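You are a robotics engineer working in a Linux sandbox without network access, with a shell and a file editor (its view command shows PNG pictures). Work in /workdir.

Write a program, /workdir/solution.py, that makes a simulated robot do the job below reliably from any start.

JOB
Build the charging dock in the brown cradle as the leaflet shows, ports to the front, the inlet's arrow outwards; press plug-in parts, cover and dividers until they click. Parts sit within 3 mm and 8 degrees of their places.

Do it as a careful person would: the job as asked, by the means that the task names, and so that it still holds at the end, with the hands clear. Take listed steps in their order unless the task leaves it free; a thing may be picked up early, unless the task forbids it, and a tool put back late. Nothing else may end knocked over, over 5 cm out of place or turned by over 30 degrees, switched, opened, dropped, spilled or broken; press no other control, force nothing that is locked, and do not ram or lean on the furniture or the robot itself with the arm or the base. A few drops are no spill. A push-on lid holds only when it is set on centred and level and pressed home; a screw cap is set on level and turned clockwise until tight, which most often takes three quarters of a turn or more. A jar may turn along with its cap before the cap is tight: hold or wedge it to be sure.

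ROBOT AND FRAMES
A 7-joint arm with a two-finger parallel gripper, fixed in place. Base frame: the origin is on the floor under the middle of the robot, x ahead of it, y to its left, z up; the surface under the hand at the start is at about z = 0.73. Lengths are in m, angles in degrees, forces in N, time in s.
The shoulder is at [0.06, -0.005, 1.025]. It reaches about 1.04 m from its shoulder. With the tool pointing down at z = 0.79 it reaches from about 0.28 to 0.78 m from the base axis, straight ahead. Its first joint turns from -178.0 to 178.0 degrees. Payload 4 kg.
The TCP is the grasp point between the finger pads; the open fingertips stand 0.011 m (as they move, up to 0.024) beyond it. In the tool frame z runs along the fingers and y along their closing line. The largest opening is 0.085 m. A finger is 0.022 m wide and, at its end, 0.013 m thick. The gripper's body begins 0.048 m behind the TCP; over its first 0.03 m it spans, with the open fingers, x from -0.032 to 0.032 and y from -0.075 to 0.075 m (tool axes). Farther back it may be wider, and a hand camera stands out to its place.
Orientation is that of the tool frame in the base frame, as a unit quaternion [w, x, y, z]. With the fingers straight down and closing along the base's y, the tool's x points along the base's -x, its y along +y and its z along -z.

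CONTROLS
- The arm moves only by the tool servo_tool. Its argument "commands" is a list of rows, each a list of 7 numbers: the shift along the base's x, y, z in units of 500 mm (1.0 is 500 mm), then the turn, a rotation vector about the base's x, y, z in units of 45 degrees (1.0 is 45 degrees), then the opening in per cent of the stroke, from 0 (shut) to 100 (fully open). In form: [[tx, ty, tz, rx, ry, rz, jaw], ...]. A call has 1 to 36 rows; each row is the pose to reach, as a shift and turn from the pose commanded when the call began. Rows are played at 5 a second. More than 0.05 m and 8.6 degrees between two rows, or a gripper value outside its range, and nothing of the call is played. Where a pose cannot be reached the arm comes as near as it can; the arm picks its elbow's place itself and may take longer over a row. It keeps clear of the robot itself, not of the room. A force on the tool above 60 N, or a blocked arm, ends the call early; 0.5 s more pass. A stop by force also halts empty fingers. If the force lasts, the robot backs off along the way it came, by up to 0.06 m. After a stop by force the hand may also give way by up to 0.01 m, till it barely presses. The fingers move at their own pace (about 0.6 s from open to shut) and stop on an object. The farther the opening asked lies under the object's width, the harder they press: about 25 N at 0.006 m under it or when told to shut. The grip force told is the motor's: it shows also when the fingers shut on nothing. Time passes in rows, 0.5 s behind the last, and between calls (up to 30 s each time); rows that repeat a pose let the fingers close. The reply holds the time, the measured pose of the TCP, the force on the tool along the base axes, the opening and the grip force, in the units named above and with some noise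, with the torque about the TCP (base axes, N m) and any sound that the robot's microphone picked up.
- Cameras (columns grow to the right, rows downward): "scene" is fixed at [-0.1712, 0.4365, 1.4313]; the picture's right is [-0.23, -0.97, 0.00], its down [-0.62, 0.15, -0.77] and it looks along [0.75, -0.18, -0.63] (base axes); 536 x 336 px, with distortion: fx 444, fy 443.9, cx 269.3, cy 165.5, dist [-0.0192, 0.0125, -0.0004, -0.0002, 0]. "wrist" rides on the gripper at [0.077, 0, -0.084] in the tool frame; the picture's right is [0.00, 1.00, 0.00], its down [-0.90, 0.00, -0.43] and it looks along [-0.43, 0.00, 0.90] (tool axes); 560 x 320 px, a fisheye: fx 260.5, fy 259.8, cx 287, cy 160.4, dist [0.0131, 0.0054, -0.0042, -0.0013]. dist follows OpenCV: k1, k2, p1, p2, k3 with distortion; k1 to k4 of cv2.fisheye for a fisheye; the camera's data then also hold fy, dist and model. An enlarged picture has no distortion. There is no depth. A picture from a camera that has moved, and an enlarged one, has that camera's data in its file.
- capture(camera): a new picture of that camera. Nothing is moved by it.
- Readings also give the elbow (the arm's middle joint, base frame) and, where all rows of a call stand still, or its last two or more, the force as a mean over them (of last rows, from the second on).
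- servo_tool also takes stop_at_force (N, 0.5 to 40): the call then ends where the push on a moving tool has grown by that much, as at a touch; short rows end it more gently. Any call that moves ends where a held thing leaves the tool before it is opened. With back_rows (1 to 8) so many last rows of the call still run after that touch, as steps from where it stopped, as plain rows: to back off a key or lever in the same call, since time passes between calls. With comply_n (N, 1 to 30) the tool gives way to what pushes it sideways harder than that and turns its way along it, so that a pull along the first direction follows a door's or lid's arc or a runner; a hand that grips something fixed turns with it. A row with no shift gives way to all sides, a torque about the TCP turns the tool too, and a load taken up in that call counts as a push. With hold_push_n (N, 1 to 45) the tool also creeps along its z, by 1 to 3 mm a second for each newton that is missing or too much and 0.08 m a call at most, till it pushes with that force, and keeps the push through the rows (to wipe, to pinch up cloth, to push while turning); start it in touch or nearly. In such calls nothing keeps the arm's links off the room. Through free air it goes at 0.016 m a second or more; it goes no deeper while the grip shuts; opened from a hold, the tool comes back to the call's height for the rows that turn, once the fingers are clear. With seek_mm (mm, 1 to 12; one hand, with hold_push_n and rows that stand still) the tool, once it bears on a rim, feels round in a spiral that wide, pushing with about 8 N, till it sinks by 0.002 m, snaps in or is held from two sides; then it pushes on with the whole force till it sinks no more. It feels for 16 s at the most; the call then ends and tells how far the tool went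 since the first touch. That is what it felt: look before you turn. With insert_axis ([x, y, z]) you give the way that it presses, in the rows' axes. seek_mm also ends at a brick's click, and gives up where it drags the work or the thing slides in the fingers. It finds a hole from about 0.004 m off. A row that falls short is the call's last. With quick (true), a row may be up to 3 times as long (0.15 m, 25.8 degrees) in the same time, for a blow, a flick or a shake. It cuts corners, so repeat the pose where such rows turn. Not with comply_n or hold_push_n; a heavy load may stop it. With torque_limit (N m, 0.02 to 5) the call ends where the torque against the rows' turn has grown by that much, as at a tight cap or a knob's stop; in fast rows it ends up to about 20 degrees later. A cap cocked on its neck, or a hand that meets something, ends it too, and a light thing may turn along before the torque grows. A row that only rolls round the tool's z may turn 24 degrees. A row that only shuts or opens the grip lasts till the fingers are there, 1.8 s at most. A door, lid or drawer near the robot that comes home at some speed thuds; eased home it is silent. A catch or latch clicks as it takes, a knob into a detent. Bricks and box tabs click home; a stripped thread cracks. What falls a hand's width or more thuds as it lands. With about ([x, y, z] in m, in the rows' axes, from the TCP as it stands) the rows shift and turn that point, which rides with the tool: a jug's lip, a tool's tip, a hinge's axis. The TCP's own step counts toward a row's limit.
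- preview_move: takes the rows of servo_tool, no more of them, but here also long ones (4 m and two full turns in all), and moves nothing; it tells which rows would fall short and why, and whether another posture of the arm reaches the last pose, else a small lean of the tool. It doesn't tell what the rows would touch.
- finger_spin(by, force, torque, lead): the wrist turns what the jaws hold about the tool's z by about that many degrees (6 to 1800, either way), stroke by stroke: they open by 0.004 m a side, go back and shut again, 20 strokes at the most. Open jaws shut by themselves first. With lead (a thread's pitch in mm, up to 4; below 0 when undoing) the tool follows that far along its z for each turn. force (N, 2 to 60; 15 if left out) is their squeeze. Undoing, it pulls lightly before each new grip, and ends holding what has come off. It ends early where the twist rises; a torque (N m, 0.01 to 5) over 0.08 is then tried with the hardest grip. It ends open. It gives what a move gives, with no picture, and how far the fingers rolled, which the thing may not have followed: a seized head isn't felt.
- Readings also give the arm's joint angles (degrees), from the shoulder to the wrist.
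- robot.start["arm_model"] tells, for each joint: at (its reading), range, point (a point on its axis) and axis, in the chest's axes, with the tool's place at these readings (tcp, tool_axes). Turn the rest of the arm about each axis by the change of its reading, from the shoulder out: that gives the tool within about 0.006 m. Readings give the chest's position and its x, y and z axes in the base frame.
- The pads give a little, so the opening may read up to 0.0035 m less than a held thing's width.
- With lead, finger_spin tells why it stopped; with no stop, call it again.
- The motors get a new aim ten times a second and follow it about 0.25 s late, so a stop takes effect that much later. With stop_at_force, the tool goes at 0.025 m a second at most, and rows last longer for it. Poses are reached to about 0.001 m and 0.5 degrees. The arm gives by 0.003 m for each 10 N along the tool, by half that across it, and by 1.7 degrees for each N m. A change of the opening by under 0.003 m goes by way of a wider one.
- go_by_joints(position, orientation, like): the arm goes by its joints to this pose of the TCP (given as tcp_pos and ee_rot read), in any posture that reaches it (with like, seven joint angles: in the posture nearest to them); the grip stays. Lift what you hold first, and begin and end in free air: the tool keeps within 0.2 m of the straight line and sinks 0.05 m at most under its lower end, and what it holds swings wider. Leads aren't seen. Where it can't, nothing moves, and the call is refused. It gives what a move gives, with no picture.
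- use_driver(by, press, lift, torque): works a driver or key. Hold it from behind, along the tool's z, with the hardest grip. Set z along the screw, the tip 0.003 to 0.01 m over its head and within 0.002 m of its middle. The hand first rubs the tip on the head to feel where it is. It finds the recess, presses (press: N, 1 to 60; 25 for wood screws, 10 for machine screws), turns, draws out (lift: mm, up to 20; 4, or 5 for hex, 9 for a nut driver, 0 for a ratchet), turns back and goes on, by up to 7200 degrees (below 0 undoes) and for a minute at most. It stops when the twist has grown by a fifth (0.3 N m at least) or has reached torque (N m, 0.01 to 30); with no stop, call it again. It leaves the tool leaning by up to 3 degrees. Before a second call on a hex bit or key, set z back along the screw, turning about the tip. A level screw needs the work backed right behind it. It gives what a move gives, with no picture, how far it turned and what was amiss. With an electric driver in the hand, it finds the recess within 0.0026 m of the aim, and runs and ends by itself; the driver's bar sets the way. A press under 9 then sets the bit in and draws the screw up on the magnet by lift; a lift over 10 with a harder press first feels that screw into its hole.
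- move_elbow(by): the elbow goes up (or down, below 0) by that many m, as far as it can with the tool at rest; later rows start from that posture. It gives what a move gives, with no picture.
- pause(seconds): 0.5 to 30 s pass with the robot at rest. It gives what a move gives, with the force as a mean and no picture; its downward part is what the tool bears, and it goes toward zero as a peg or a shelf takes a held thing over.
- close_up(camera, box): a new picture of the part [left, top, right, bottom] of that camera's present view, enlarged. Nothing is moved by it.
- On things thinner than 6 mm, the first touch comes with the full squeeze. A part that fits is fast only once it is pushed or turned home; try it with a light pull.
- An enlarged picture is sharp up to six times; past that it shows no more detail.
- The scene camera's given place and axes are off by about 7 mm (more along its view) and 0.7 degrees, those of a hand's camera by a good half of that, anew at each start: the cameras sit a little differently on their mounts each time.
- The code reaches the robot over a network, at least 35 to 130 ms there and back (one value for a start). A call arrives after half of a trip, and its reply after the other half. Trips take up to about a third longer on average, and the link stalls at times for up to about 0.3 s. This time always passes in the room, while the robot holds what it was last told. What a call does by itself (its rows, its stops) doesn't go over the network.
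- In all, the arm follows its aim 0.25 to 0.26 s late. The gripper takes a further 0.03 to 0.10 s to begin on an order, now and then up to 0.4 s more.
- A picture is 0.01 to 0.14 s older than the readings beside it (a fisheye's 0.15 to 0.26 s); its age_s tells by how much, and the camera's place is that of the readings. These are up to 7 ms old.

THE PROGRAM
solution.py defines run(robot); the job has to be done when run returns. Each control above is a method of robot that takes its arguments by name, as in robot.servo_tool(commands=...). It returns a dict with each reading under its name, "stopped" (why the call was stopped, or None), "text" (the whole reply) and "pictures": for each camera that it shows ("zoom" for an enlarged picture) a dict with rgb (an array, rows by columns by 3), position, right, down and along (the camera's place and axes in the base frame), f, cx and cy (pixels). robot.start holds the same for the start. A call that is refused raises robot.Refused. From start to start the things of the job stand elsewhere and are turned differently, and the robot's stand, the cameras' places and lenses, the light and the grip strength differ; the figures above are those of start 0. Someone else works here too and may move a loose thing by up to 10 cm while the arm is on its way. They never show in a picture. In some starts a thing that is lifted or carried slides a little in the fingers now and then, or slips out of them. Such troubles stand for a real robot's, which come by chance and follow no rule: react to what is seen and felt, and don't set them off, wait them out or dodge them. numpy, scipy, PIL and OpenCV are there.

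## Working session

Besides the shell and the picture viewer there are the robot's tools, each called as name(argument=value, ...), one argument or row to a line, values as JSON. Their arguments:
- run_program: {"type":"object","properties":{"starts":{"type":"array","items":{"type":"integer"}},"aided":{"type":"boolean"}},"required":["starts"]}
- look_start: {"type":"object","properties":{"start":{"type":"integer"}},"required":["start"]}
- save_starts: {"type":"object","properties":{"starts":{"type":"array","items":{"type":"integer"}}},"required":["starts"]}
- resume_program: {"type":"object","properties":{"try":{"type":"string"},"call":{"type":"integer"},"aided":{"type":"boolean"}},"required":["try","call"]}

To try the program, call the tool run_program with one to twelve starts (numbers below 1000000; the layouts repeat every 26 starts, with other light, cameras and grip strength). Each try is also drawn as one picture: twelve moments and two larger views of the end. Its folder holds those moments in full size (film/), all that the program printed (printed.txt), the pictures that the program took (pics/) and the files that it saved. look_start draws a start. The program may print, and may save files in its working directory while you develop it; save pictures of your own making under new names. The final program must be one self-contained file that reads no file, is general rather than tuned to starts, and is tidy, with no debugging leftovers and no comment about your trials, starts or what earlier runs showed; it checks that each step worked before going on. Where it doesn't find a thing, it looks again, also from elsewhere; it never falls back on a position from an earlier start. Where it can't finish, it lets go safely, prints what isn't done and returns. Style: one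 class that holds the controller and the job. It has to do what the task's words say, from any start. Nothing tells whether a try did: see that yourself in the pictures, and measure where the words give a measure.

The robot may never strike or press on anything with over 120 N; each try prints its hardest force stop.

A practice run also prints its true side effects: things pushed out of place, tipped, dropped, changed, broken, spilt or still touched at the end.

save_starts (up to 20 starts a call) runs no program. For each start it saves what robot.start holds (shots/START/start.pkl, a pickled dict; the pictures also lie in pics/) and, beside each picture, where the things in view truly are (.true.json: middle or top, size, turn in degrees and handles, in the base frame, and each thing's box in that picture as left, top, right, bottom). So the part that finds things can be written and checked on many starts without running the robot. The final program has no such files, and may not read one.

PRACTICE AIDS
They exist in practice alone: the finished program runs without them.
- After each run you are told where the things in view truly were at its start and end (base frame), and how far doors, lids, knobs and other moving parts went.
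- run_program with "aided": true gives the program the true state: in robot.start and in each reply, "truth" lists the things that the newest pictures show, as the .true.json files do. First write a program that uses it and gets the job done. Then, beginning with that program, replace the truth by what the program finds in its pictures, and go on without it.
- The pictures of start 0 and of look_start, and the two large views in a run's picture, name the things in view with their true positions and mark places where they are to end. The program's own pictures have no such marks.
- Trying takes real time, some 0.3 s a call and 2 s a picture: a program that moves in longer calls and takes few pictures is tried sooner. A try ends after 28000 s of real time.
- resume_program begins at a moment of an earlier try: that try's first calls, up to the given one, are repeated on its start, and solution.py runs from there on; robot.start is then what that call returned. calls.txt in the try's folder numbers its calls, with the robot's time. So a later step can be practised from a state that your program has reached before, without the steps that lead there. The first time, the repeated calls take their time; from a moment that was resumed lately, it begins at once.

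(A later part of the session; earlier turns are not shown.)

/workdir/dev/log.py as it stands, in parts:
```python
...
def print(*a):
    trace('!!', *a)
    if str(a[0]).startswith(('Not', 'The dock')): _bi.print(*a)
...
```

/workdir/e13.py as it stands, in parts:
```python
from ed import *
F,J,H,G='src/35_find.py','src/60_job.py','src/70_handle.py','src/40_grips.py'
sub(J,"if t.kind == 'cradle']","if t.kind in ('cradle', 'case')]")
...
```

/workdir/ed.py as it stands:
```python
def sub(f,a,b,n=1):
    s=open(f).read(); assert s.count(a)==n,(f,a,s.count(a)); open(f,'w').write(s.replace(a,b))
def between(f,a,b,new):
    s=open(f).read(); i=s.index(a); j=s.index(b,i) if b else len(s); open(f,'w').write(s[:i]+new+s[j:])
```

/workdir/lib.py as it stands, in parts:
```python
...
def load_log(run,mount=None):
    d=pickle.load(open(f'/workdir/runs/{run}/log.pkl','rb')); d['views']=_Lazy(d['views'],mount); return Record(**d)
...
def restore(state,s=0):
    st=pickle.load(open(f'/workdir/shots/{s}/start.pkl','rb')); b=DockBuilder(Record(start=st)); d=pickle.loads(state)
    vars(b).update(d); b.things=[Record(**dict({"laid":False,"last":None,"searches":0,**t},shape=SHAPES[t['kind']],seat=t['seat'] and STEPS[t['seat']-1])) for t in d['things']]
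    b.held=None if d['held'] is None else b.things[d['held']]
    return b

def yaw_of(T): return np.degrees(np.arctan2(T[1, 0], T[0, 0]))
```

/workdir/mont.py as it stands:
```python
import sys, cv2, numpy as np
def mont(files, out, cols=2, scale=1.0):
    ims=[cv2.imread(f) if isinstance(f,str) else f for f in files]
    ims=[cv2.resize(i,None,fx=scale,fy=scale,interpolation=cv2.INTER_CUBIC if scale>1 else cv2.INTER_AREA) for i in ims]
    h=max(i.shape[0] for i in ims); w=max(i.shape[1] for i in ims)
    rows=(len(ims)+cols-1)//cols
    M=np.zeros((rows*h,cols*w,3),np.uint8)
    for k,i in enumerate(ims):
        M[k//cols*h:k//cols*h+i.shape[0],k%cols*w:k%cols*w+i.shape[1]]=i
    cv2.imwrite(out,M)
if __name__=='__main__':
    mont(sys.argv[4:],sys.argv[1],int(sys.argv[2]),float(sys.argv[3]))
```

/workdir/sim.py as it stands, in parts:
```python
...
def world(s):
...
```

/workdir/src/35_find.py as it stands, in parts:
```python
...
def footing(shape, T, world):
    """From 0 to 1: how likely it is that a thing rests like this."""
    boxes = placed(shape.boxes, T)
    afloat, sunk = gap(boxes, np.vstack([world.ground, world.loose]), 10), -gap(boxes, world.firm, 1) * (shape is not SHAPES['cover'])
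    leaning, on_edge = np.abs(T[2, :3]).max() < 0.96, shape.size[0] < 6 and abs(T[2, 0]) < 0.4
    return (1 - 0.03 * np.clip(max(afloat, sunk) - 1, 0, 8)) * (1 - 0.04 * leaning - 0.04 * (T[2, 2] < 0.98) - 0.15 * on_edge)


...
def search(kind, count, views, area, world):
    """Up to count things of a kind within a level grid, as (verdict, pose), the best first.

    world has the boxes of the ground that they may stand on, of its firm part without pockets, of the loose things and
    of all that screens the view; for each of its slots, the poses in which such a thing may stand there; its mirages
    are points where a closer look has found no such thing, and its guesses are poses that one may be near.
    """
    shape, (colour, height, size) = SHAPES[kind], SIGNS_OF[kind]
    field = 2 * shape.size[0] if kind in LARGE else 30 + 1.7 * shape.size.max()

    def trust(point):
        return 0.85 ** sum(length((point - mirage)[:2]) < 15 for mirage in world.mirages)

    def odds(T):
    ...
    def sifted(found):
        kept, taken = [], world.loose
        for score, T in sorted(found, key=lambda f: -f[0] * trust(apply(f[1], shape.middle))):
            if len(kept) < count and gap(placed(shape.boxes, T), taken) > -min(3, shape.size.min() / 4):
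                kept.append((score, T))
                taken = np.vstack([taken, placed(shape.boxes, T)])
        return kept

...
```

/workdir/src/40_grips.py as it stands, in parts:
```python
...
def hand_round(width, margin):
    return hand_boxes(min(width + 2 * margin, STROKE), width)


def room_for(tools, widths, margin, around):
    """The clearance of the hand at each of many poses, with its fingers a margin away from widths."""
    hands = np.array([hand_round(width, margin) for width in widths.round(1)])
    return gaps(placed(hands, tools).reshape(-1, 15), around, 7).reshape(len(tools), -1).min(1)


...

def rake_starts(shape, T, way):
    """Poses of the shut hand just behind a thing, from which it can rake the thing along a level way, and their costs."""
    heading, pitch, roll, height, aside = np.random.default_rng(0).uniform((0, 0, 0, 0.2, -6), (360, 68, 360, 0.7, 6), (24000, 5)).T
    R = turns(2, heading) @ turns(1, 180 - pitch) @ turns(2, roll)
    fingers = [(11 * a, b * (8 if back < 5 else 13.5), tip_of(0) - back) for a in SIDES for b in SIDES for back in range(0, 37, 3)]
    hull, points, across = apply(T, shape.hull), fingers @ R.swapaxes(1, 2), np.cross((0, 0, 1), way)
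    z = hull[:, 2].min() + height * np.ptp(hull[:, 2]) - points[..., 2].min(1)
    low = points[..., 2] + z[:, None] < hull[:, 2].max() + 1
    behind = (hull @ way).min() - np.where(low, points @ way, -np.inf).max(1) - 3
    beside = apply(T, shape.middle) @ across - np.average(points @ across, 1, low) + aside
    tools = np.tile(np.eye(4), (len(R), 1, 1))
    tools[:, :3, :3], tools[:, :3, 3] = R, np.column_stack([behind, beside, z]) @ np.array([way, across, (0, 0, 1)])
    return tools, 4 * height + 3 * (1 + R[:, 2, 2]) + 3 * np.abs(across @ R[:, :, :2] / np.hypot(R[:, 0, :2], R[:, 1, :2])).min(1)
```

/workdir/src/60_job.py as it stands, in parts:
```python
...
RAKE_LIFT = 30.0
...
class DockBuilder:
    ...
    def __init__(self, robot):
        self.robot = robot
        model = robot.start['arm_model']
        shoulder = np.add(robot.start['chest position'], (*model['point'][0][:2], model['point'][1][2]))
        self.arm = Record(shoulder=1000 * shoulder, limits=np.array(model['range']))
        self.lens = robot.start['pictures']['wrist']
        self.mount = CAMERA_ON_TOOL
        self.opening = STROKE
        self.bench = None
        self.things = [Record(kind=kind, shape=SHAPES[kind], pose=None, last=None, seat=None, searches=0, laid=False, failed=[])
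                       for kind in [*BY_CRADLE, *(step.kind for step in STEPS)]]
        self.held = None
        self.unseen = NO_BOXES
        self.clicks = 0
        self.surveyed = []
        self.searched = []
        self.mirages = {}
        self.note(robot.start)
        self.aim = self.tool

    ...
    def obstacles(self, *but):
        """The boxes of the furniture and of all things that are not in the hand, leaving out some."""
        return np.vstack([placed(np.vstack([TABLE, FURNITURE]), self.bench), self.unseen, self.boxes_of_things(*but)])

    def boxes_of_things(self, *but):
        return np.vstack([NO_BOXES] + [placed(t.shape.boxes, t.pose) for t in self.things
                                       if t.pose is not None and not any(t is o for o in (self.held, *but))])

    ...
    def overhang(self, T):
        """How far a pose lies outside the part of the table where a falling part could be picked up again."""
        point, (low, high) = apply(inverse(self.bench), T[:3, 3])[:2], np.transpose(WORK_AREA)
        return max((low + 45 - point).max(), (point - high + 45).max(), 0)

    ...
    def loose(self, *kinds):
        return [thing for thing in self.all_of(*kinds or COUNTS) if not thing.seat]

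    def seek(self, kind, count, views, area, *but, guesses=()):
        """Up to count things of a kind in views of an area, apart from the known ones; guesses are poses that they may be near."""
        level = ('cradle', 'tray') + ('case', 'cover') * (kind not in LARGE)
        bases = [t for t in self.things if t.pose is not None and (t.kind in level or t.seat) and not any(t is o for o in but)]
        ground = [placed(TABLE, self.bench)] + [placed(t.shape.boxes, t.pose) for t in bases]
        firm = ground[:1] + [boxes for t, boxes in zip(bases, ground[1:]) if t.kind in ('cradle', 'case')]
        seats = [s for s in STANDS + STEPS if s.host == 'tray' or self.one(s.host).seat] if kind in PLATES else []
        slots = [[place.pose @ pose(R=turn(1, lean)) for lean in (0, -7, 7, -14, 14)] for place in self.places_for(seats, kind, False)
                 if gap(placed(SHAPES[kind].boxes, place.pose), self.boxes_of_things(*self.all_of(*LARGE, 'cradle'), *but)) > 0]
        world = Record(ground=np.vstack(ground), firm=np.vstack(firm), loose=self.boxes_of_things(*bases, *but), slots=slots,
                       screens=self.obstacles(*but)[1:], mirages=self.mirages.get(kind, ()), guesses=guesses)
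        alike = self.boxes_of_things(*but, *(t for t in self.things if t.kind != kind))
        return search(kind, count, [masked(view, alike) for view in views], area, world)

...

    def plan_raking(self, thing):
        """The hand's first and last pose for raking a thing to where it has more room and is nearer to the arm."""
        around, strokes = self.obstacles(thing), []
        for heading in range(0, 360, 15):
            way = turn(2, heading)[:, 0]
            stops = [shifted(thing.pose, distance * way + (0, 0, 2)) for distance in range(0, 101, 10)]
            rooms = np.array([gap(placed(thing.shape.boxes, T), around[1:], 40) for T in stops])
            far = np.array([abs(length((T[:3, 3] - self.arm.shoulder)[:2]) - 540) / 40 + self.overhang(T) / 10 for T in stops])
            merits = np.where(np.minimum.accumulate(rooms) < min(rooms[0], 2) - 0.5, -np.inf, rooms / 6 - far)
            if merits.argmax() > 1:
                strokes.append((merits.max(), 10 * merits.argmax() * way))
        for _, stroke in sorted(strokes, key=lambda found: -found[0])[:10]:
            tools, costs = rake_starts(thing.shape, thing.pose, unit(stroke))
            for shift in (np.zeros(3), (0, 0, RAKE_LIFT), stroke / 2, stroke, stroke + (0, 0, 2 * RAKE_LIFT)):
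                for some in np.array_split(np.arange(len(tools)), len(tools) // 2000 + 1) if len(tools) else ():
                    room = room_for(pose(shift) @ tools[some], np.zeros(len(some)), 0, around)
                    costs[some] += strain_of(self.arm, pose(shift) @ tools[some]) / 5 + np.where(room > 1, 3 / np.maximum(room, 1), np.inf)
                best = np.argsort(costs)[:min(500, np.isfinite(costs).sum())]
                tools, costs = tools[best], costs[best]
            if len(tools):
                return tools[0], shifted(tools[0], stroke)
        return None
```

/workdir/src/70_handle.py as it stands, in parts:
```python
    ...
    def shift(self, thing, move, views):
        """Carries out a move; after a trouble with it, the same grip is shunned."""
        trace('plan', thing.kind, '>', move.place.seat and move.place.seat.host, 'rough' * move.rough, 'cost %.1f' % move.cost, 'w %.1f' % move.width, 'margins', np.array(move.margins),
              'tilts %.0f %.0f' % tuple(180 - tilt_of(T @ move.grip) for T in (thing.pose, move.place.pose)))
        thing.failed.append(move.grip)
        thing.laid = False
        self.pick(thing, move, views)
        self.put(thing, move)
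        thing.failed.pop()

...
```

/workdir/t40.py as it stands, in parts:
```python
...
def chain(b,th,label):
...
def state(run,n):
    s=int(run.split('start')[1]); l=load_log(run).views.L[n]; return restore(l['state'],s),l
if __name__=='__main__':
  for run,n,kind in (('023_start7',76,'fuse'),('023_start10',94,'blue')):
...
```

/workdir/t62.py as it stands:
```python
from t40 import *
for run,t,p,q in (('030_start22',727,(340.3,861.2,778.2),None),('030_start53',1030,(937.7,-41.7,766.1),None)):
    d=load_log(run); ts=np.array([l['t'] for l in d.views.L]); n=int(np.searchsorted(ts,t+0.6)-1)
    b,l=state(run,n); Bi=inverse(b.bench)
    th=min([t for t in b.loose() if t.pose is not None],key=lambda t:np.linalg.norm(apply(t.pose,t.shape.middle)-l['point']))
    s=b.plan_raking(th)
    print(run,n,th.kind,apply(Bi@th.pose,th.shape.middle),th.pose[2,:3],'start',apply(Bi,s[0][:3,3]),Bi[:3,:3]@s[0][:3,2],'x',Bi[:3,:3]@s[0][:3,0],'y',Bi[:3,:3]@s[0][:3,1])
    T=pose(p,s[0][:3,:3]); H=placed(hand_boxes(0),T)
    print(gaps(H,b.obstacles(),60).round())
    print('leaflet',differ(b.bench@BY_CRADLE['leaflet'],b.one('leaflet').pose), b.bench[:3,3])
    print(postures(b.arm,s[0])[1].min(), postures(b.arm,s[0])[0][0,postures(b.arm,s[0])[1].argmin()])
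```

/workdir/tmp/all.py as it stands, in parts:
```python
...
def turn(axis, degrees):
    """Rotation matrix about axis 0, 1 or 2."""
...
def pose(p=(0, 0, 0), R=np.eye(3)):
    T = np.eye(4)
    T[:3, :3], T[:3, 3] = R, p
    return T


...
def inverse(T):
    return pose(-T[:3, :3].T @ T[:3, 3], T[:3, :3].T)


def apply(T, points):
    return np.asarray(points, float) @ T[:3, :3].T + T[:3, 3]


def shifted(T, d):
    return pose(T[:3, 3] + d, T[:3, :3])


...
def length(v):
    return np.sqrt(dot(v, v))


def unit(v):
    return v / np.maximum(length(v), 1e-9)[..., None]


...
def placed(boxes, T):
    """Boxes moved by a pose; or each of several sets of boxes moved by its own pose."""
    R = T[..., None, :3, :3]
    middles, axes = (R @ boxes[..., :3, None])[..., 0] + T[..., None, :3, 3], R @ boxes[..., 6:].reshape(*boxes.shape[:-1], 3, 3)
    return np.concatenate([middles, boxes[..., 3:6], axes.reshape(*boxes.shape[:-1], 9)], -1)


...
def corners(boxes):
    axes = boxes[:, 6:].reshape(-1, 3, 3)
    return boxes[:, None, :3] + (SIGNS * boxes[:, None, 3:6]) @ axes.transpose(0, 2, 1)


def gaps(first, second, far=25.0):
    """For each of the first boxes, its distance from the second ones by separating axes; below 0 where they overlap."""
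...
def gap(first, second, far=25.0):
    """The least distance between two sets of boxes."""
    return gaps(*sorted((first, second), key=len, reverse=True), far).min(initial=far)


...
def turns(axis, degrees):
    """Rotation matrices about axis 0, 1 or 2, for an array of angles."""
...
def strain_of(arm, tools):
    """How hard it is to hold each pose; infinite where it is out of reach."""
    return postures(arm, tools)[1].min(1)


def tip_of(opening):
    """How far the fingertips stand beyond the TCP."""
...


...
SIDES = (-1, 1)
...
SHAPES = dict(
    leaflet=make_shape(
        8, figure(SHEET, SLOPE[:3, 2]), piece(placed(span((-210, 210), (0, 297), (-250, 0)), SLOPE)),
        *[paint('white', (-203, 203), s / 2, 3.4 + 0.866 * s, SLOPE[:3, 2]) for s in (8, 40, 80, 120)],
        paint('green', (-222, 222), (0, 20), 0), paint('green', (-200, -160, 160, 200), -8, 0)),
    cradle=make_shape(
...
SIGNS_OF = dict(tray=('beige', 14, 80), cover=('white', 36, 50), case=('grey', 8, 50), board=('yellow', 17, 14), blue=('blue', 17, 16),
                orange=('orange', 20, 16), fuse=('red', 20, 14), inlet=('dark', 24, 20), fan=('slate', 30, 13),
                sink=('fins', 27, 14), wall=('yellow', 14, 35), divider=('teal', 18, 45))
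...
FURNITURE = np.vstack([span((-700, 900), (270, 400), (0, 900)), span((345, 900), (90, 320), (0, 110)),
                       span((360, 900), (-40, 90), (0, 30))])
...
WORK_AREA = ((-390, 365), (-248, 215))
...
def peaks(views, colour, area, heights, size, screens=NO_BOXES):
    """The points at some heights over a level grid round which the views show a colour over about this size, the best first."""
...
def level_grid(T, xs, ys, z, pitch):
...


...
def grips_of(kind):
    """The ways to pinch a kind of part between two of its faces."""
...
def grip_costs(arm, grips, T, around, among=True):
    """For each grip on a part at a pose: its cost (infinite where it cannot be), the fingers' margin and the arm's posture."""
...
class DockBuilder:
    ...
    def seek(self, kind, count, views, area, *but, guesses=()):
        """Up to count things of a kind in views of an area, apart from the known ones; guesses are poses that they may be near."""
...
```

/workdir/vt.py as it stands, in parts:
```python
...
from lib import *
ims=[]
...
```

```bash
cd /workdir; ls shots | tr '\n' ' '; sed -i "s#st=pickle.load(open(f'/workdir/shots/{s}/start.pkl','rb'))#st=pickle.load(open(f'/workdir/shots/0/start.pkl','rb'))#" lib.py; python3 t62.py
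```

```text
0 1 10 11 12 13 14 15 16 17 18 19 2 26 27 3 4 5 6 7 8 9 030_start22 71 fuse [-262.15  144.26   12.19] [ 0.03 -0.04  1.  ] start [-259.    164.34   37.14] [ 0.12  0.77 -0.63] x [ 0.98 -0.2  -0.05] y [-0.17 -0.61 -0.78]
[22. 22. 14. 18. 12. 21. 12.  7. -2. 13. 13.  6. 25. 16. 60. 60.]
leaflet (-9.2 0.0 0.2 | 0.0 0.0 1.2) [406.71 561.92 730.09]
1.7618210211902419 [  83.3    87.97    0.     16.53 -129.55  -48.12   12.87]
030_start53 95 blue [-273.07  136.73    8.21] [-0.03  1.    0.02] start [-272.82  158.86   28.37] [-0.03  0.71 -0.71] x [-1.    0.    0.05] y [0.03 0.71 0.71]
[13.  8.  7. -3. 14. 19. 21. 30. 46. 35. 20. 27. 15. 60.  5. 60.]
leaflet (-0.1 0.1 0.3 | -0.1 0.0 -0.0) [ 632.98 -123.62  729.99]
1.0390871382742108 [ 8.33 85.76 -0.   18.79 43.78 52.28 15.03]
```

```bash
cd /workdir; cp -r src tmp/src_v6; cat ed.py; cat > e1.py <<'E'
from ed import *
between('src/40_grips.py','def rake_starts(', None, '''def rake_starts(shape, T, way, seed):
    """Poses of the shut hand just behind a piece of a thing, from which it can rake the thing along a level way, and their costs."""
    chance, pieces, across = np.random.default_rng(seed), corners(placed(shape.boxes, T)), np.cross((0, 0, 1), way)
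    floor, middle = pieces[..., 2].min(), apply(T, shape.middle) @ across
    bottoms = np.maximum(pieces[..., 2].min(1), floor + 1.5)
    tall = np.ptp([bottoms, pieces[..., 2].max(1)], axis=0) * (pieces[..., 2].max(1) > bottoms)
    chosen = chance.choice(len(pieces), 24000, p=tall / tall.sum())
    heading, pitch, roll, height, aside = chance.uniform((0, 0, 0, 0.1, -5), (360, 68, 360, 0.7, 5), (len(chosen), 5)).T
    R = turns(2, heading) @ turns(1, 180 - pitch) @ turns(2, roll)
    fingers = [(11 * a, b * (8 if back < 5 else 13.5), tip_of(0) - back) for a in SIDES for b in SIDES for back in range(0, 37, 3)]
    piece, points = pieces[chosen], fingers @ R.swapaxes(1, 2)
    z = bottoms[chosen] + height * tall[chosen] - points[..., 2].min(1)
    low = points[..., 2] + z[:, None] < piece[..., 2].max(1, keepdims=True) + 1
    behind = (piece @ way).min(1) - np.where(low, points @ way, -np.inf).max(1) - 3
    line = np.clip(middle, (piece @ across).min(1) + 4, (piece @ across).max(1) - 4) + aside
    tools = np.tile(np.eye(4), (len(R), 1, 1))
    tools[:, :3, :3] = R
    tools[:, :3, 3] = np.column_stack([behind, line - np.average(points @ across, 1, low), z]) @ np.array([way, across, (0, 0, 1)])
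    askew = np.abs(across @ R[:, :, :2] / np.hypot(R[:, 0, :2], R[:, 1, :2])).min(1)
    return tools, 4 * height + 3 * (1 + R[:, 2, 2]) + 3 * askew + 8 * np.abs(line - middle) / shape.size.max()
''') if 0 else None
E
tail -c 300 src/40_grips.py; cat src/20_shapes.py
```

```text
def sub(f,a,b,n=1):
    s=open(f).read(); assert s.count(a)==n,(f,a,s.count(a)); open(f,'w').write(s.replace(a,b))
def between(f,a,b,new):
    s=open(f).read(); i=s.index(a); j=s.index(b,i) if b else len(s); open(f,'w').write(s[:i]+new+s[j:])
side
    tools = np.tile(np.eye(4), (len(R), 1, 1))
    tools[:, :3, :3], tools[:, :3, 3] = R, np.column_stack([behind, beside, z]) @ np.array([way, across, (0, 0, 1)])
    return tools, 4 * height + 3 * (1 + R[:, 2, 2]) + 3 * np.abs(across @ R[:, :, :2] / np.hypot(R[:, 0, :2], R[:, 1, :2])).min(1)


# ---------------------------------------------------------------- shapes
# A shape is made of pieces, each with boxes, edges and spots.
# An edge is (start, end, normal of one face, normal of the other face, radius of its rounding).
# A spot is (point, normal, colour, weight); with a weight below 0 it must not have that colour.

def piece(boxes=NO_BOXES, edges=(), spots=()):
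    return Record(boxes=boxes, edges=list(edges), spots=list(spots))


def block(x, y, length, width, z0, z1, radius=0.0, edges='all', solid=True):
    """An upright box, with 'all' its edges, those 'above' its foot, its 'top' ones or 'none'."""
    middle, size, E = np.array([x, y, (z0 + z1) / 2]), np.array([length, width, z1 - z0], float), np.eye(3)
    half, lines = size / 2 - radius, []
    for k, a, b in itertools.product(range(3), (-1, 1), (-1, 1)):
        first, second = a * E[(k + 1) % 3], b * E[(k + 2) % 3]
        if (first + second)[2] >= {'all': -1, 'above': 0, 'top': 1, 'none': 2}[edges]:
            at = middle + half * (first + second)
            lines.append((at - half * E[k], at + half * E[k], first, second, radius))
    return piece(box(middle, size) if solid else NO_BOXES, lines)


def solid(x, y, z):
    return piece(span(x, y, z))


def figure(points, normal=(0, 0, 1)):
    """A closed line on a face."""
    points, normal = np.array(points, float), np.array(normal, float)
    return piece(edges=[(a, b, normal, normal, 0.0) for a, b in zip(points, np.roll(points, -1, 0))])


def rim(x, y, length, width, z):
    """The edge of a pocket or label on a level face."""
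    return figure([(x + a * length / 2, y + b * width / 2, z) for a, b in ((-1, -1), (1, -1), (1, 1), (-1, 1))])


def paint(colour, xs, ys, zs, normal=(0, 0, 1), weight=1.0):
    """A grid of spots."""
    return piece(spots=[(p, normal, colour, weight) for p in itertools.product(*map(np.atleast_1d, (xs, ys, zs)))])


def coat(colour, length, width, z0, z1, inset=1.5, count=3):
    """Spots on all faces of an upright box."""
    ends, spots = np.array([(-length / 2, length / 2), (-width / 2, width / 2), (z0, z1)]), []
    for k, side in itertools.product(range(3), (0, 1)):
        grid = [[ends[i, side]] if i == k else np.linspace(*(ends[i] + (inset, -inset)), count) for i in range(3)]
        spots += paint(colour, *grid, normal=np.eye(3)[k] * (2 * side - 1)).spots
    return piece(spots=spots)


def make_shape(spacing, *pieces, skin=None):
    """Boxes, spots, and points about every spacing mm along the edges; skin is the colour of the first piece."""
    rows = []
    for number, part in enumerate(pieces):
        for a, b, first, second, radius in part.edges:
            steps = length(b - a) / spacing
            count = max(1, int(round(min(steps, 4 * np.sqrt(steps)))))
            rows += [[*(a + (b - a) * (i + 1) / (count + 1)), *unit(b - a), *first, *second, radius, number]
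                     for i in range(count)]
    rows, boxes = np.array(rows), np.vstack([p.boxes for p in pieces])
    spots, normals, colours, weights = map(np.array, zip(*itertools.chain(*(p.spots for p in pieces))))
    hull = corners(boxes).reshape(-1, 3)
    low, high = hull.min(0), hull.max(0)
    return Record(points=rows[:, :3], along=rows[:, 3:6], faces=rows[:, 6:12].reshape(-1, 2, 3), radius=rows[:, 12],
                  spots=spots.astype(float), normals=normals.astype(float), colours=colours, weights=weights,
                  boxes=boxes, hull=hull, middle=(low + high) / 2, size=high - low, skin=skin,
                  body=np.nonzero(rows[:, 13] == 0)[0])
```

```bash
cd /workdir; cat > e1.py <<'E'
from ed import *
between('src/40_grips.py','def rake_starts(', None, '''def rake_starts(shape, T, way, chance):
    """Poses of the shut hand just behind a piece of a thing, from which it can rake the thing along a level way, and their costs."""
    pieces, across = corners(placed(shape.boxes, T)), np.cross((0, 0, 1), way)
    middle, bottoms = apply(T, shape.middle) @ across, np.maximum(pieces[..., 2].min(1), pieces[..., 2].min() + 1.5)
    tall = np.maximum(pieces[..., 2].max(1) - bottoms, 0)
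    chosen = chance.choice(len(pieces), 24000, p=tall / tall.sum())
    heading, pitch, roll, height, aside = chance.uniform((0, 0, 0, 0.1, -5), (360, 68, 360, 0.7, 5), (len(chosen), 5)).T
    R = turns(2, heading) @ turns(1, 180 - pitch) @ turns(2, roll)
    fingers = [(11 * a, b * (8 if back < 5 else 13.5), tip_of(0) - back) for a in SIDES for b in SIDES for back in range(0, 37, 3)]
    piece, points = pieces[chosen], fingers @ R.swapaxes(1, 2)
    z = bottoms[chosen] + height * tall[chosen] - points[..., 2].min(1)
    low = points[..., 2] + z[:, None] < piece[..., 2].max(1, keepdims=True) + 1
    behind = (piece @ way).min(1) - np.where(low, points @ way, -np.inf).max(1) - 3
    line = np.clip(middle, (piece @ across).min(1) + 4, (piece @ across).max(1) - 4) + aside
    tools = np.tile(np.eye(4), (len(R), 1, 1))
    tools[:, :3, :3] = R
    tools[:, :3, 3] = np.column_stack([behind, line - np.average(points @ across, 1, low), z]) @ np.array([way, across, (0, 0, 1)])
    askew = np.abs(across @ R[:, :, :2] / np.hypot(R[:, 0, :2], R[:, 1, :2])).min(1)
    return tools, 4 * height + 3 * (1 + R[:, 2, 2]) + 3 * askew + 8 * np.abs(line - middle) / shape.size.max()
''')
between('src/60_job.py','    def plan_raking(', None, '''    def plan_raking(self, thing):
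        """The hand's first and last pose for raking a thing to where it has more room and is nearer to the arm; each time anew."""
        own, around, strokes = placed(thing.shape.boxes, thing.pose), self.obstacles(thing), []
        chance, up = np.random.default_rng(thing.rakes), np.array([0, 0, RAKE_LIFT])
        for heading in range(0, 360, 15):
            way = turn(2, heading)[:, 0]
            stops = [shifted(thing.pose, distance * way + (0, 0, 2)) for distance in range(0, 101, 10)]
            rooms = np.array([gap(placed(thing.shape.boxes, T), around[1:], 40) for T in stops])
            far = np.array([abs(length((T[:3, 3] - self.arm.shoulder)[:2]) - 540) / 40 + self.overhang(T) / 10 for T in stops])
            merits = np.where(np.minimum.accumulate(rooms) < min(rooms[0], 2) - 0.5, -np.inf, rooms / 6 - far)
            if np.isfinite(merits[3]):
                strokes.append((merits[3:].max() + chance.uniform(0, thing.rakes), 10 * (3 + merits[3:].argmax()) * way))
        for _, stroke in sorted(strokes, key=lambda found: -found[0])[:12]:
            tools, costs = rake_starts(thing.shape, thing.pose, unit(stroke), chance)
            for shift in (0 * up, up / 3, up, stroke / 2, stroke, stroke + 2 * up):
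                costs += strain_of(self.arm, pose(shift) @ tools) / 6
                best = np.argsort(costs)[:min(2000, np.isfinite(costs).sum())]
                tools, costs = tools[best], costs[best]
                room = room_for(pose(shift) @ tools, 0 * costs, 0, around if shift[:2].any() else np.vstack([around, own]))
                costs += np.where(room > 1, 3 / np.maximum(room, 1), np.inf)
            costs[room_for(pose(10 * unit(stroke)) @ tools, 0 * costs, 0, own) > -1.5] = np.inf
            if np.isfinite(costs).any():
                return tools[costs.argmin()], shifted(tools[costs.argmin()], stroke)
        return None
''')
sub('src/40_grips.py','''    hands = np.array([hand_round(width, margin) for width in widths.round(1)])
    return gaps(placed(hands, tools).reshape(-1, 15), around, 7).reshape(len(tools), -1).min(1)''','''    hands = np.reshape([hand_round(width, margin) for width in widths.round(1)], (-1, *hand_round(0, 0).shape))
    return gaps(placed(hands, tools).reshape(-1, 15), around, 7).reshape(hands.shape[:2]).min(1)''')
sub('src/60_job.py','searches=0, laid=False, failed=[])','searches=0, rakes=0, laid=False, failed=[])')
sub('src/70_handle.py','''        thing.laid = False

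    def make_room''','''        thing.laid, thing.rakes = False, thing.rakes + 1

    def make_room''')
sub('lib.py','"searches":0,','"searches":0,"rakes":0,')
E
python3 e1.py; python3 brief.py 030_start25 100 700 | head -30; cat > t62.py <<'E'
from t40 import *
import resource
for run,t in (('030_start22',727),('030_start53',1030),('030_start25',400)):
    d=load_log(run); ts=np.array([l['t'] for l in d.views.L]); n=int(np.searchsorted(ts,t+0.6)-1)
    for k in range(2):
        b,l=state(run,n); Bi=inverse(b.bench)
        th=min([t for t in b.loose() if t.pose is not None],key=lambda t:np.linalg.norm(apply(t.pose,t.shape.middle)-l['point']))
        th.rakes=k; t0=time.time()
        print(th.kind,apply(Bi@th.pose,th.shape.middle),yaw_of(Bi@th.pose),'shoulder',apply(Bi,b.arm.shoulder))
        chain(b,th,run+' '+th.kind); print('%.0f s'%(time.time()-t0))
print(resource.getrusage(resource.RUSAGE_SELF).ru_maxrss//1024)
E
python3 t62.py
```

```text
 104 inspect fan 0.91 lead -0.00
 104 plan fan > None cost 6.4 w 10.0 [6. 6.] tilts 0 0
 123 gripped fan width 10.6 for 10.0
 133 62 stop3 [-0.3 0.8 -0.4] w 10.6 touch
 135 put fan (-0.8 0.4 -0.3 | 0.1 0.2 -0.1)
 148 inspect case 0.82 lead 0.10
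 148 plan case > cradle cost 2.7 w 53.4 [6. 6.] tilts 0 0
 162 gripped case width 53.6 for 53.4
 171 87 stop4 [ 0. 0.3 -0.6] w 53.6 touch
 174 put case (-0.1 0.1 -0.6 | -0.2 -0.2 -0.0)
 179 after case (-0.1 0.2 -0.0 | 0.0 -0.1 0.1) 0.80 0.81 lead 0.12 view 20
 179 === step 1 board call 92
 200 inspect board 0.90 lead 0.82
 200 plan board > case cost 10.9 w 20.5 [6. 6.] tilts 45 45
 214 hover board verdict 0.00 change (-0.0 -0.7 0.0 | 0.2 -0.9 -0.3) view 23
 214 !! Trouble: the board has moved
 214 === step 1 board call 105
 235 inspect board 0.87 lead 0.87
 285 inspect cover 0.93 lead 0.11
 285 plan cover > None cost 6.4 w 58.0 [6. 6.] tilts 0 0
 302 gripped cover width 57.9 for 58.0
 314 138 stop3 [ 0.4 -0.8 0.4] w 57.9 touch
 316 put cover (0.9 -0.2 0.4 | 0.1 -0.1 0.2)
 337 inspect board 0.89 lead 0.87
 337 rake board [862. 84. 763.] [881. 89. 763.] [ 0.4 -0.08 -0.91]
 398 inspect board 0.89 lead 0.89
 398 rake board [862. 84. 763.] [881. 89. 763.] [ 0.4 -0.08 -0.91]
 452 inspect board 0.90 lead 0.90
 452 rake board [862. 84. 763.] [881. 89. 763.] [ 0.4 -0.08 -0.91]
 505 inspect board 0.90 lead 0.90
fuse [-262.15  144.26   12.19] 144.82200295136514 shoulder [ 152.87 -642.33  294.71]
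030_start22 fuse None; rake (array([-247.,  106.,   37.]), array([-262.,  132.,   37.]), array([ 0.65,  0.42, -0.63])) > None; rake (array([-267.,  177.,   43.]), array([-317.,   90.,   43.]), array([ 0.6 ,  0.5 , -0.62])) > board c4.7 w11 t32/30 m[6. 6.] 2s
14 s
fuse [-262.15  144.26   12.19] 144.82200295136514 shoulder [ 152.87 -642.33  294.71]
030_start22 fuse None; rake (array([-243.,  120.,   37.]), array([-264.,  141.,   37.]), array([ 0.7 ,  0.42, -0.58])) > rough None c28.8 w26 t61/61 m[3.  1.7] 1s > board c2.0 w11 t3/0 m[6. 6.] 2s
10 s
blue [-273.07  136.73    8.21] -101.44724427348311 shoulder [ 317.5  -492.68  294.91]
030_start53 blue None; rake (array([-274.,  156.,   37.]), array([-274.,   56.,   37.]), array([ 0.56, -0.34, -0.76])) > None c23.1 w18 t16/15 m[6. 6.] 17s > tray c15.3 w18 t15/75 m[6. 6.] 7s > board c4.3 w14 t0/0 m[6.  1.7] 2s
29 s
blue [-273.07  136.73    8.21] -101.44724427348311 shoulder [ 317.5  -492.68  294.91]
030_start53 blue None; rake (array([-276.,  156.,   36.]), array([-276.,   56.,   36.]), array([ 0.52, -0.39, -0.76])) > None c23.1 w18 t16/15 m[6. 6.] 21s > tray c15.3 w18 t15/75 m[6. 6.] 6s > board c4.3 w14 t0/0 m[6.  1.7] 2s
33 s
board [266.98 127.25   8.88] 83.4483218784563 shoulder [-297.77 -592.51  294.78]
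030_start25 board None; rake (array([274.,  47.,  31.]), array([274.,  77.,  31.]), array([ 0.53, -0.19, -0.83])) > None; rake (array([235., 125.,  29.]), array([256., 104.,  29.]), array([ 0.59,  0.43, -0.69])) > None; rake (array([284., 150.,  38.]), array([258.,  53.,  38.]), array([ 0.7 ,  0.33, -0.63])) > case c8.9 w20 t30/30 m[6. 3.] 1s
12 s
board [266.98 127.25   8.88] 83.4483218784563 shoulder [-297.77 -592.51  294.78]
030_start25 board None; rake (array([268., 145.,  36.]), array([260., 116.,  36.]), array([ 0.68,  0.38, -0.63])) > case c11.4 w20 t45/45 m[1.7 6. ] 1s
4 s
266
```

```bash
cd /workdir; cat > e2.py <<'E'
from ed import *
sub('src/60_job.py','''            if np.isfinite(merits[3]):
                strokes.append((merits[3:].max() + chance.uniform(0, thing.rakes), 10 * (3 + merits[3:].argmax()) * way))
        for _, stroke in sorted(strokes, key=lambda found: -found[0])[:12]:''','''            for i in {3 + merits[3:].argmax(), np.isfinite(merits).sum() - 1} if np.isfinite(merits[3]) else ():
                awkward = grip_costs(self.arm, grips, stops[i], around, chance.random(len(grips.tools)) < 0.3)[0].min(initial=16)
                strokes.append((merits[i] - awkward / 2 + chance.uniform(0, thing.rakes), 10 * i * way))
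        for _, stroke in sorted(strokes, key=lambda found: -found[0])[:16]:''')
sub('src/60_job.py','''        chance, up = np.random.default_rng(thing.rakes), np.array([0, 0, RAKE_LIFT])''','''        grips, chance, up = grips_of(thing.kind), np.random.default_rng(thing.rakes), np.array([0, 0, RAKE_LIFT])''')
E
python3 e2.py; python3 t62.py
```

```text
fuse [-262.15  144.26   12.19] 144.82200295136514 shoulder [ 152.87 -642.33  294.71]
030_start22 fuse None; rake (array([-265.,  162.,   44.]), array([-265.,   62.,   44.]), array([ 0.44,  0.48, -0.76])) > board c3.1 w11 t17/15 m[6. 6.] 2s
10 s
fuse [-262.15  144.26   12.19] 144.82200295136514 shoulder [ 152.87 -642.33  294.71]
030_start22 fuse None; rake (array([-248.,  106.,   37.]), array([-263.,  132.,   37.]), array([ 0.72,  0.4 , -0.56])) > None; rake (array([-266.,  173.,   42.]), array([-353.,  123.,   42.]), array([ 0.64,  0.59, -0.5 ])) > tray c11.5 w11 t47/45 m[6. 6.] 4s > board c1.7 w11 t0/0 m[6. 6.] 2s
27 s
blue [-273.07  136.73    8.21] -101.44724427348311 shoulder [ 317.5  -492.68  294.91]
030_start53 blue None; rake (array([-274.,  156.,   36.]), array([-274.,   56.,   36.]), array([ 0.51, -0.4 , -0.76])) > None c23.1 w18 t16/15 m[6. 6.] 16s > tray c15.3 w18 t15/75 m[6. 6.] 6s > board c4.3 w14 t0/0 m[6.  1.7] 1s
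29 s
blue [-273.07  136.73    8.21] -101.44724427348311 shoulder [ 317.5  -492.68  294.91]
030_start53 blue None; rake (array([-277.,  152.,   30.]), array([-278.,   52.,   30.]), array([ 0.6 , -0.62, -0.51])) > None c23.1 w18 t16/15 m[6. 6.] 17s > tray c15.3 w18 t15/75 m[6. 6.] 7s > board c4.3 w14 t0/0 m[6.  1.7] 1s
32 s
board [266.98 127.25   8.88] 83.4483218784563 shoulder [-297.77 -592.51  294.78]
030_start25 board None; rake (array([257.,  92.,  32.]), array([231.,  -5.,  32.]), array([ 0.71, -0.02, -0.7 ])) > case c8.8 w20 t30/30 m[6. 3.] 1s
9 s
board [266.98 127.25   8.88] 83.4483218784563 shoulder [-297.77 -592.51  294.78]
030_start25 board None; rake (array([266., 143.,  38.]), array([266.,  43.,  38.]), array([ 0.7 ,  0.32, -0.64])) > case c8.8 w20 t30/30 m[6. 3.] 1s
5 s
266
```

```bash
cd /workdir; cat > e3.py <<'E'
from ed import *
sub('src/60_job.py','''        firm = ground[:1] + [boxes for t, boxes in zip(bases, ground[1:]) if t.kind in ('cradle', 'case')]
''','''        firm = ground[:1] + [boxes for t, boxes in zip(bases, ground[1:]) if t.kind in ('cradle', 'case') and kind != 'cover']
        loose = self.boxes_of_things(*bases, *but)
        taken = [loose, placed(FURNITURE, self.bench)] + [boxes for t, boxes in zip(bases, ground[1:]) if t.kind == kind]
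''')
sub('src/60_job.py','''        world = Record(ground=np.vstack(ground), firm=np.vstack(firm), loose=self.boxes_of_things(*bases, *but), slots=slots,''','''        world = Record(ground=np.vstack(ground), firm=np.vstack(firm), loose=loose, taken=np.vstack(taken), slots=slots,''')
sub('src/35_find.py',''', -gap(boxes, world.firm, 1) * (shape is not SHAPES['cover'])''',''', -gap(boxes, world.firm, 1)''')
sub('src/35_find.py','''    return (1 - 0.03 * np.clip(max(afloat, sunk) - 1, 0, 8)) * (1''','''    return (1 - 0.03 * np.clip(max(min(afloat, 9), sunk) - 1, 0, 16)) * (1''')
sub('src/35_find.py','kept, taken = [], world.loose','kept, taken = [], world.taken')
sub('src/35_find.py','''    world has the boxes of the ground that they may stand on, of its firm part without pockets, of the loose things and
    of all that screens the view; for each of its slots, the poses in which such a thing may stand there; its mirages
    are points where a closer look has found no such thing, and its guesses are poses that one may be near.''','''    world has the boxes of the ground that they may stand on, of its firm part without pockets, of the loose things, of the room
    that is taken and of all that screens the view; for each of its slots, the poses in which such a thing may stand there;
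    its mirages are points where a closer look has found no such thing, and its guesses are poses that one may be near.''')
E
python3 e3.py; cat t59.py; python3 brief.py 030_start31 0 3000 | grep -vE 'stop[0-9]|gripped|after|put |plan' | head -90
```

```text
# regression of the first stock-taking: t59.py RUN...
from lib import *
import lib
lib.trace=lambda *a: log.append(a)
for run in sys.argv[1:]:
    L=load_log(run).views.L; n=[i for i,l in enumerate(L) if l['size']<250 and i>12][0]
    if 'state' not in L[n]: continue
    b=restore(L[n]['state'],int(run.split('start')[1])%26); d=load_log(run,L[n]['mount']); views=d.views[:13]; log=[]
    old=[(t.kind,t.pose) for t in b.loose()]
    for t in b.loose(): t.pose=None
    b.mirages={}; t0=time.time(); b.take_stock(views); out=[]
    for t in b.loose():
        if t.pose is None: out.append(t.kind+' missing'); continue
        e=min(np.abs(np.sort(apply(t.pose,t.shape.hull),0)-np.sort(apply(T,t.shape.hull),0)).max() for k,T in old if k==t.kind and T is not None)
        if e>2.5: out.append('%s off %.0f'%(t.kind,e))
    print(run,'n',n,'%.0fs'%(time.time()-t0),out,'low',[(a[1],a[2]) for a in log if a[0]=='found' and float(a[2])<0.68],flush=True)
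 55 found cover 0.59 [ 75. -220. -27.] [-0.07 0.98 0.19]
 55 found case 0.83 [-237. 0. 8.] [-0. 0. 1.]
 55 found board 0.85 [242. -57. 9.] [-0. 0. 1.]
 55 found blue 0.79 [ -34. -204. 8.] [ 0.02 1. -0.02]
 55 found blue 0.72 [ 30. -196. 8.] [-0.01 1. -0.02]
 55 found blue 0.71 [-79. -18. 16.] [0.01 1. 0.04]
 55 found orange 0.88 [176. 29. 13.] [0. 0.03 1. ]
 55 found orange 0.85 [-115. -209. 13.] [-0.01 0.02 1. ]
 55 found fuse 0.71 [-226. -219. 12.] [0. 0. 1.]
 55 found inlet 0.78 [-210. -54. 13.] [-0. 0. 1.]
 55 found fan 0.87 [ 143. -102. 15.] [-0.01 0.01 1. ]
 55 found sink 0.76 [-254. 57. 14.] [-0.02 -0.03 1. ]
 55 found sink 0.51 [370. -84. 9.] [ 1. -0.02 -0.07]
 55 found wall 0.92 [-204. -101. 21.] [-0.01 -0. 1. ]
 55 found divider 0.84 [ -64. -101. 35.] [-0.03 -0. 1. ]
 55 found divider 0.84 [ 31. -101. 35.] [-0.01 0.01 1. ]
 55 found divider 0.82 [ -17. -101. 35.] [-0.02 0. 1. ]
 55 found divider 0.78 [-110. -101. 35.] [0. 0.01 1. ]
 139 found cover 0.71 [-107. -160. -15.] [ 0.01 0.99 -0.13]
 139 found sink 0.80 [-164. -218. 14.] [-0. 0. 1.]
 139 === step 0 case call 76
 181 inspect blue 0.86 lead 0.28
 227 inspect case 0.86 lead 0.11
 265 === step 1 board call 128
 274 inspect board 0.87 lead 0.87
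 307 === step 2 fan call 156
 318 inspect fan 0.90 lead 0.00
 356 === step 3 wall call 184
 368 inspect wall 0.95 lead -0.00
 409 === step 4 inlet call 213
 418 inspect inlet 0.80 lead 0.24
 458 === step 5 sink call 242
 472 inspect sink 0.91 lead -0.00
 510 === step 6 sink call 272
 543 inspect sink 0.41
 543 !! The sink gone
 575 found sink 0.45 [ 462. -123. 43.] [-0.93 -0.36 -0.03]
 644 found sink 0.77 [-253. 57. 14.] [-0.03 0.04 1. ]
 687 inspect sink 0.42
 687 !! Trouble: the sink was not found
 687 === step 6 sink call 338
 718 found sink 0.46 [ 363. -155. 10.] [ 0.99 -0.06 -0.14]
 785 found cover 0.89 [ 176. -188. 18.] [-0. 0. 1.]
 785 found sink 0.51 [-48. 20. 25.] [1. 0.04 0.02]
 815 inspect sink 0.70 lead -0.00
 864 inspect sink 0.87 lead 0.00
 908 !! Trouble: the sink would not go into the board
 908 === step 6 sink call 442
 924 inspect sink 0.78 lead 0.00
 967 !! Trouble: the sink would not go into the board
 967 === step 6 sink call 482
 984 inspect sink 0.78 lead 0.00
1035 !! Trouble: the sink would not go into the board
1035 === step 6 sink call 523
1056 inspect sink 0.75 lead 0.00
1098 !! Trouble: the sink would not go into the board
1098 === step 6 sink call 563
1117 inspect sink 0.78 lead 0.00
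1155 !! Trouble: the sink would not go into the board
1155 === step 6 sink call 603
1173 inspect sink 0.75 lead 0.00
1213 !! Trouble: the sink would not go into the board
1213 === step 6 sink call 644
1235 inspect sink 0.85 lead 0.00
1276 !! Trouble: the sink would not go into the board
1276 === step 6 sink call 685
1295 inspect sink 0.85 lead -0.00
1339 !! Trouble: the sink would not go into the board
1352 !! Not fitted: sink, fuse, blue, orange, blue, blue, orange, cover, divider, divider, divider, divider
1352 end cpu 431 MB 278
```

```bash
cd /workdir; python3 - <<'E'
from lib import *
d=load_log('030_start31'); Bi=inverse(pickle.loads(d.views.L[30]['state'])['bench'])
for i,l in enumerate(d.views.L):
    if 505<l['t']<790: print(i,'%.0f'%l['t'],apply(Bi,l['point']).round(),l['size'],'eye',apply(Bi,(l['tool']@l['mount'])[:3,3]).round())
E
B=030 python3 vt.py 4 0.7 31:522,535,543,552,560,570,668,687
```

```text
57 510 [-22.  13.  30.] 86.0 eye [ 51.  13. 189.]
58 515 [370. -84.   9.] 86.0 eye [ 408. -110.  185.]
59 520 [370. -84.   9.] 86.0 eye [ 320. -189.  149.]
60 543 [370. -84.   9.] 86.0 eye [303.  11. 150.]
61 559 [305. -84.  15.] 330 eye [264. -26. 288.]
62 564 [305. -84.  15.] 330 eye [ 142. -160.  232.]
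63 575 [305. -84.  15.] 330 eye [ 427. -116.  267.]
64 595 [  0. -10.  10.] 280 eye [ 28.  49. 263.]
65 599 [-270.   70.   10.] 280 eye [-272.   82.  271.]
66 604 [-260. -130.   10.] 280 eye [-298.  -76.  264.]
67 610 [ -20. -150.   10.] 280 eye [-14. -83. 263.]
68 613 [ 240. -140.   10.] 280 eye [287. -93. 263.]
69 616 [230.  20.  10.] 280 eye [235.  31. 272.]
70 621 [230.  20.  10.] 280 eye [391. -23. 211.]
71 626 [ 240. -140.   10.] 280 eye [ 377. -236.  211.]
72 630 [ -20. -150.   10.] 280 eye [ 141. -193.  212.]
73 635 [-260. -130.   10.] 280 eye [-109.  -59.  212.]
74 639 [-270.   70.   10.] 280 eye [-108.   27.  212.]
75 644 [  0. -10.  10.] 280 eye [ 137. -106.  211.]
76 659 [-253.   57.   14.] 86.0 eye [-234.   99.  190.]
77 666 [-253.   57.   14.] 86.0 eye [-159.   -9.  154.]
78 687 [-253.   57.   14.] 86.0 eye [-358.    8.  155.]
79 706 [305. -84.  15.] 330 eye [310. -13. 287.]
80 713 [305. -84.  15.] 330 eye [ 478. -130.  232.]
81 718 [305. -84.  15.] 330 eye [ 352. -258.  232.]
82 737 [  0. -10.  10.] 280 eye [ 46.  37. 263.]
83 740 [-270.   70.   10.] 280 eye [-270.   83.  271.]
84 746 [-260. -130.   10.] 280 eye [-299.  -76.  264.]
85 752 [ -20. -150.   10.] 280 eye [-14. -84. 263.]
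86 755 [ 240. -140.   10.] 280 eye [267. -80. 263.]
87 758 [230.  20.  10.] 280 eye [230.  33. 271.]
88 763 [230.  20.  10.] 280 eye [ 69.  63. 211.]
89 767 [ 240. -140.   10.] 280 eye [102. -45. 212.]
90 772 [ -20. -150.   10.] 280 eye [-187. -165.  211.]
91 777 [-260. -130.   10.] 280 eye [-275. -296.  212.]
92 780 [-270.   70.   10.] 280 eye [-285.  -97.  211.]
93 785 [  0. -10.  10.] 280 eye [-82. -94. 244.]
```

View /workdir/tmp/a.png

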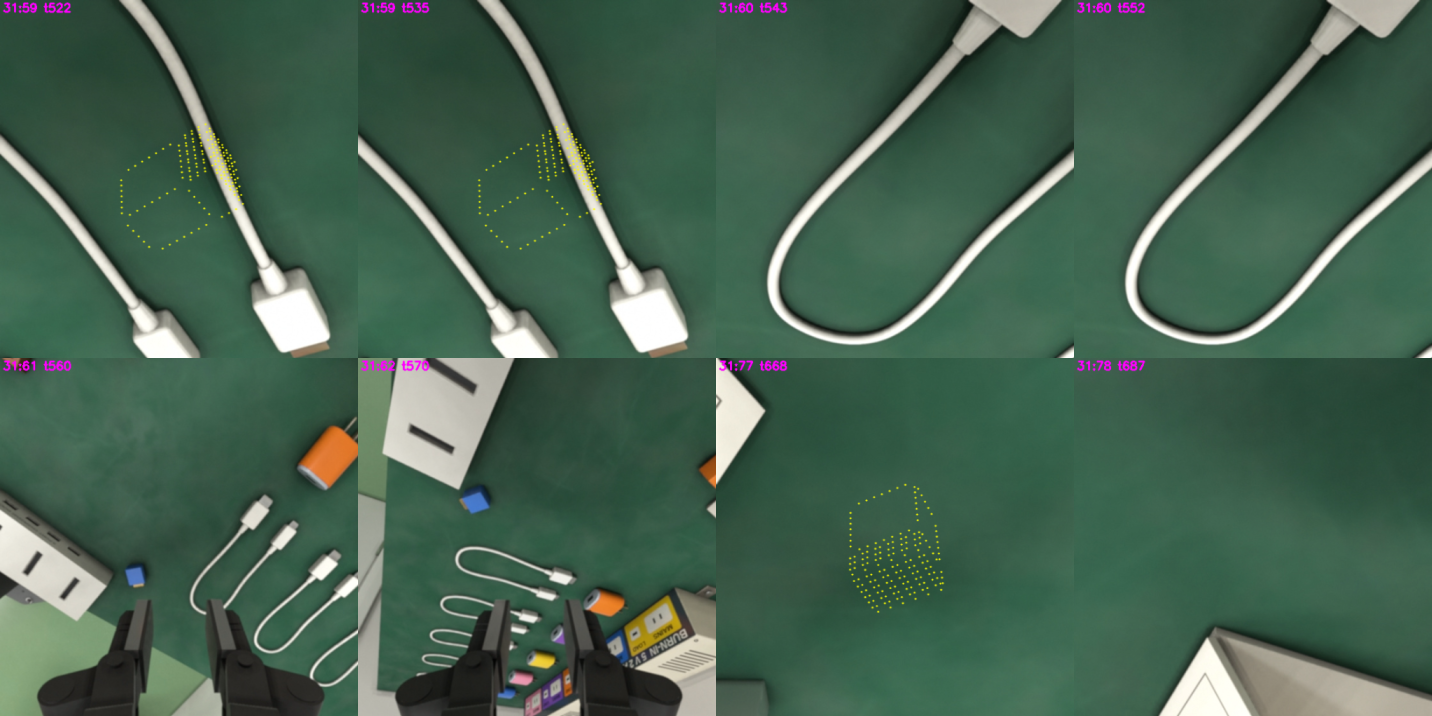

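```bash
cd /workdir; cat > t63.py <<'E'
from t40 import *
run='030_start31'; L=load_log(run).views.L
def replay(run,n0,n1,ns,kinds):
    b,l=state(run,ns); d=load_log(run,l['mount']); views=d.views[n0:n1]; Bi=inverse(b.bench)
    for k in kinds:
        for t in b.loose(k): t.pose=None
    for k in kinds:
        t0=time.time(); area=level_grid(b.bench,*WORK_AREA,0,3); colour,height,size=SIGNS_OF[k]
        print(k,'seeds',apply(Bi,peaks(views,colour,area,[height],size,b.obstacles()[1:])[:10])[:,:2].round().tolist())
        for s,T in b.seek(k,len(b.loose(k)),views,area): print('  ',k,'%.2f'%s,apply(Bi@T,SHAPES[k].middle).round(),T[2,:3],'%.0fs'%(time.time()-t0))
if __name__=='__main__':
    replay(run,0,13,25,['cover','sink'])
    replay(run,13,25,25,['cover','sink'])
    replay(run,82,94,93,['sink'])
E
python3 t63.py; PLAIN=1 B=030 python3 vt.py 4 0.7 31:740,780,20,24,28,32,36,40
```

```text
cover seeds [[21.0, -149.0], [-87.0, -146.0], [-36.0, 64.0], [225.0, -188.0], [-204.0, -143.0], [180.0, -182.0], [138.0, -179.0], [186.0, 64.0], [-390.0, 139.0], [45.0, -248.0]]
   cover 0.29 [  83. -217.  -31.] [ 0.14  0.99 -0.03] 13s
sink seeds [[-252.0, 58.0], [3.0, -41.0], [-165.0, -218.0], [-210.0, -53.0], [-126.0, -11.0], [-294.0, 22.0], [-213.0, 22.0], [351.0, -59.0], [-297.0, -8.0], [-87.0, -17.0]]
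   sink 0.75 [-254.   57.   14.] [-0.02 -0.03  1.  ] 13s
   sink 0.48 [-299.   12.   23.] [-0.99  0.11 -0.01] 13s
cover seeds [[-390.0, 145.0], [-252.0, -146.0], [159.0, 64.0], [-75.0, -149.0], [135.0, -179.0], [-150.0, 61.0], [-390.0, -68.0], [15.0, -146.0], [330.0, -248.0], [177.0, -182.0]]
   cover 0.36 [ -75. -158.  -11.] [-0.03  0.99 -0.17] 9s
sink seeds [[-165.0, -218.0], [-303.0, -5.0], [-255.0, 55.0], [363.0, -140.0], [-3.0, -41.0], [354.0, 37.0], [-153.0, -5.0], [324.0, -116.0], [330.0, -50.0], [-327.0, -8.0]]
   sink 0.79 [-164. -218.   14.] [ 0. -0.  1.] 12s
   sink 0.62 [-254.   52.   19.] [-0.37 -0.13  0.92] 12s
sink seeds [[-288.0, 142.0], [-39.0, 25.0], [30.0, 25.0], [54.0, -26.0], [30.0, -26.0], [-3.0, -41.0], [-45.0, -26.0], [6.0, -29.0], [330.0, -83.0], [363.0, -143.0]]
   sink 0.50 [ 376. -138.    9.] [1.   0.02 0.02] 9s
```

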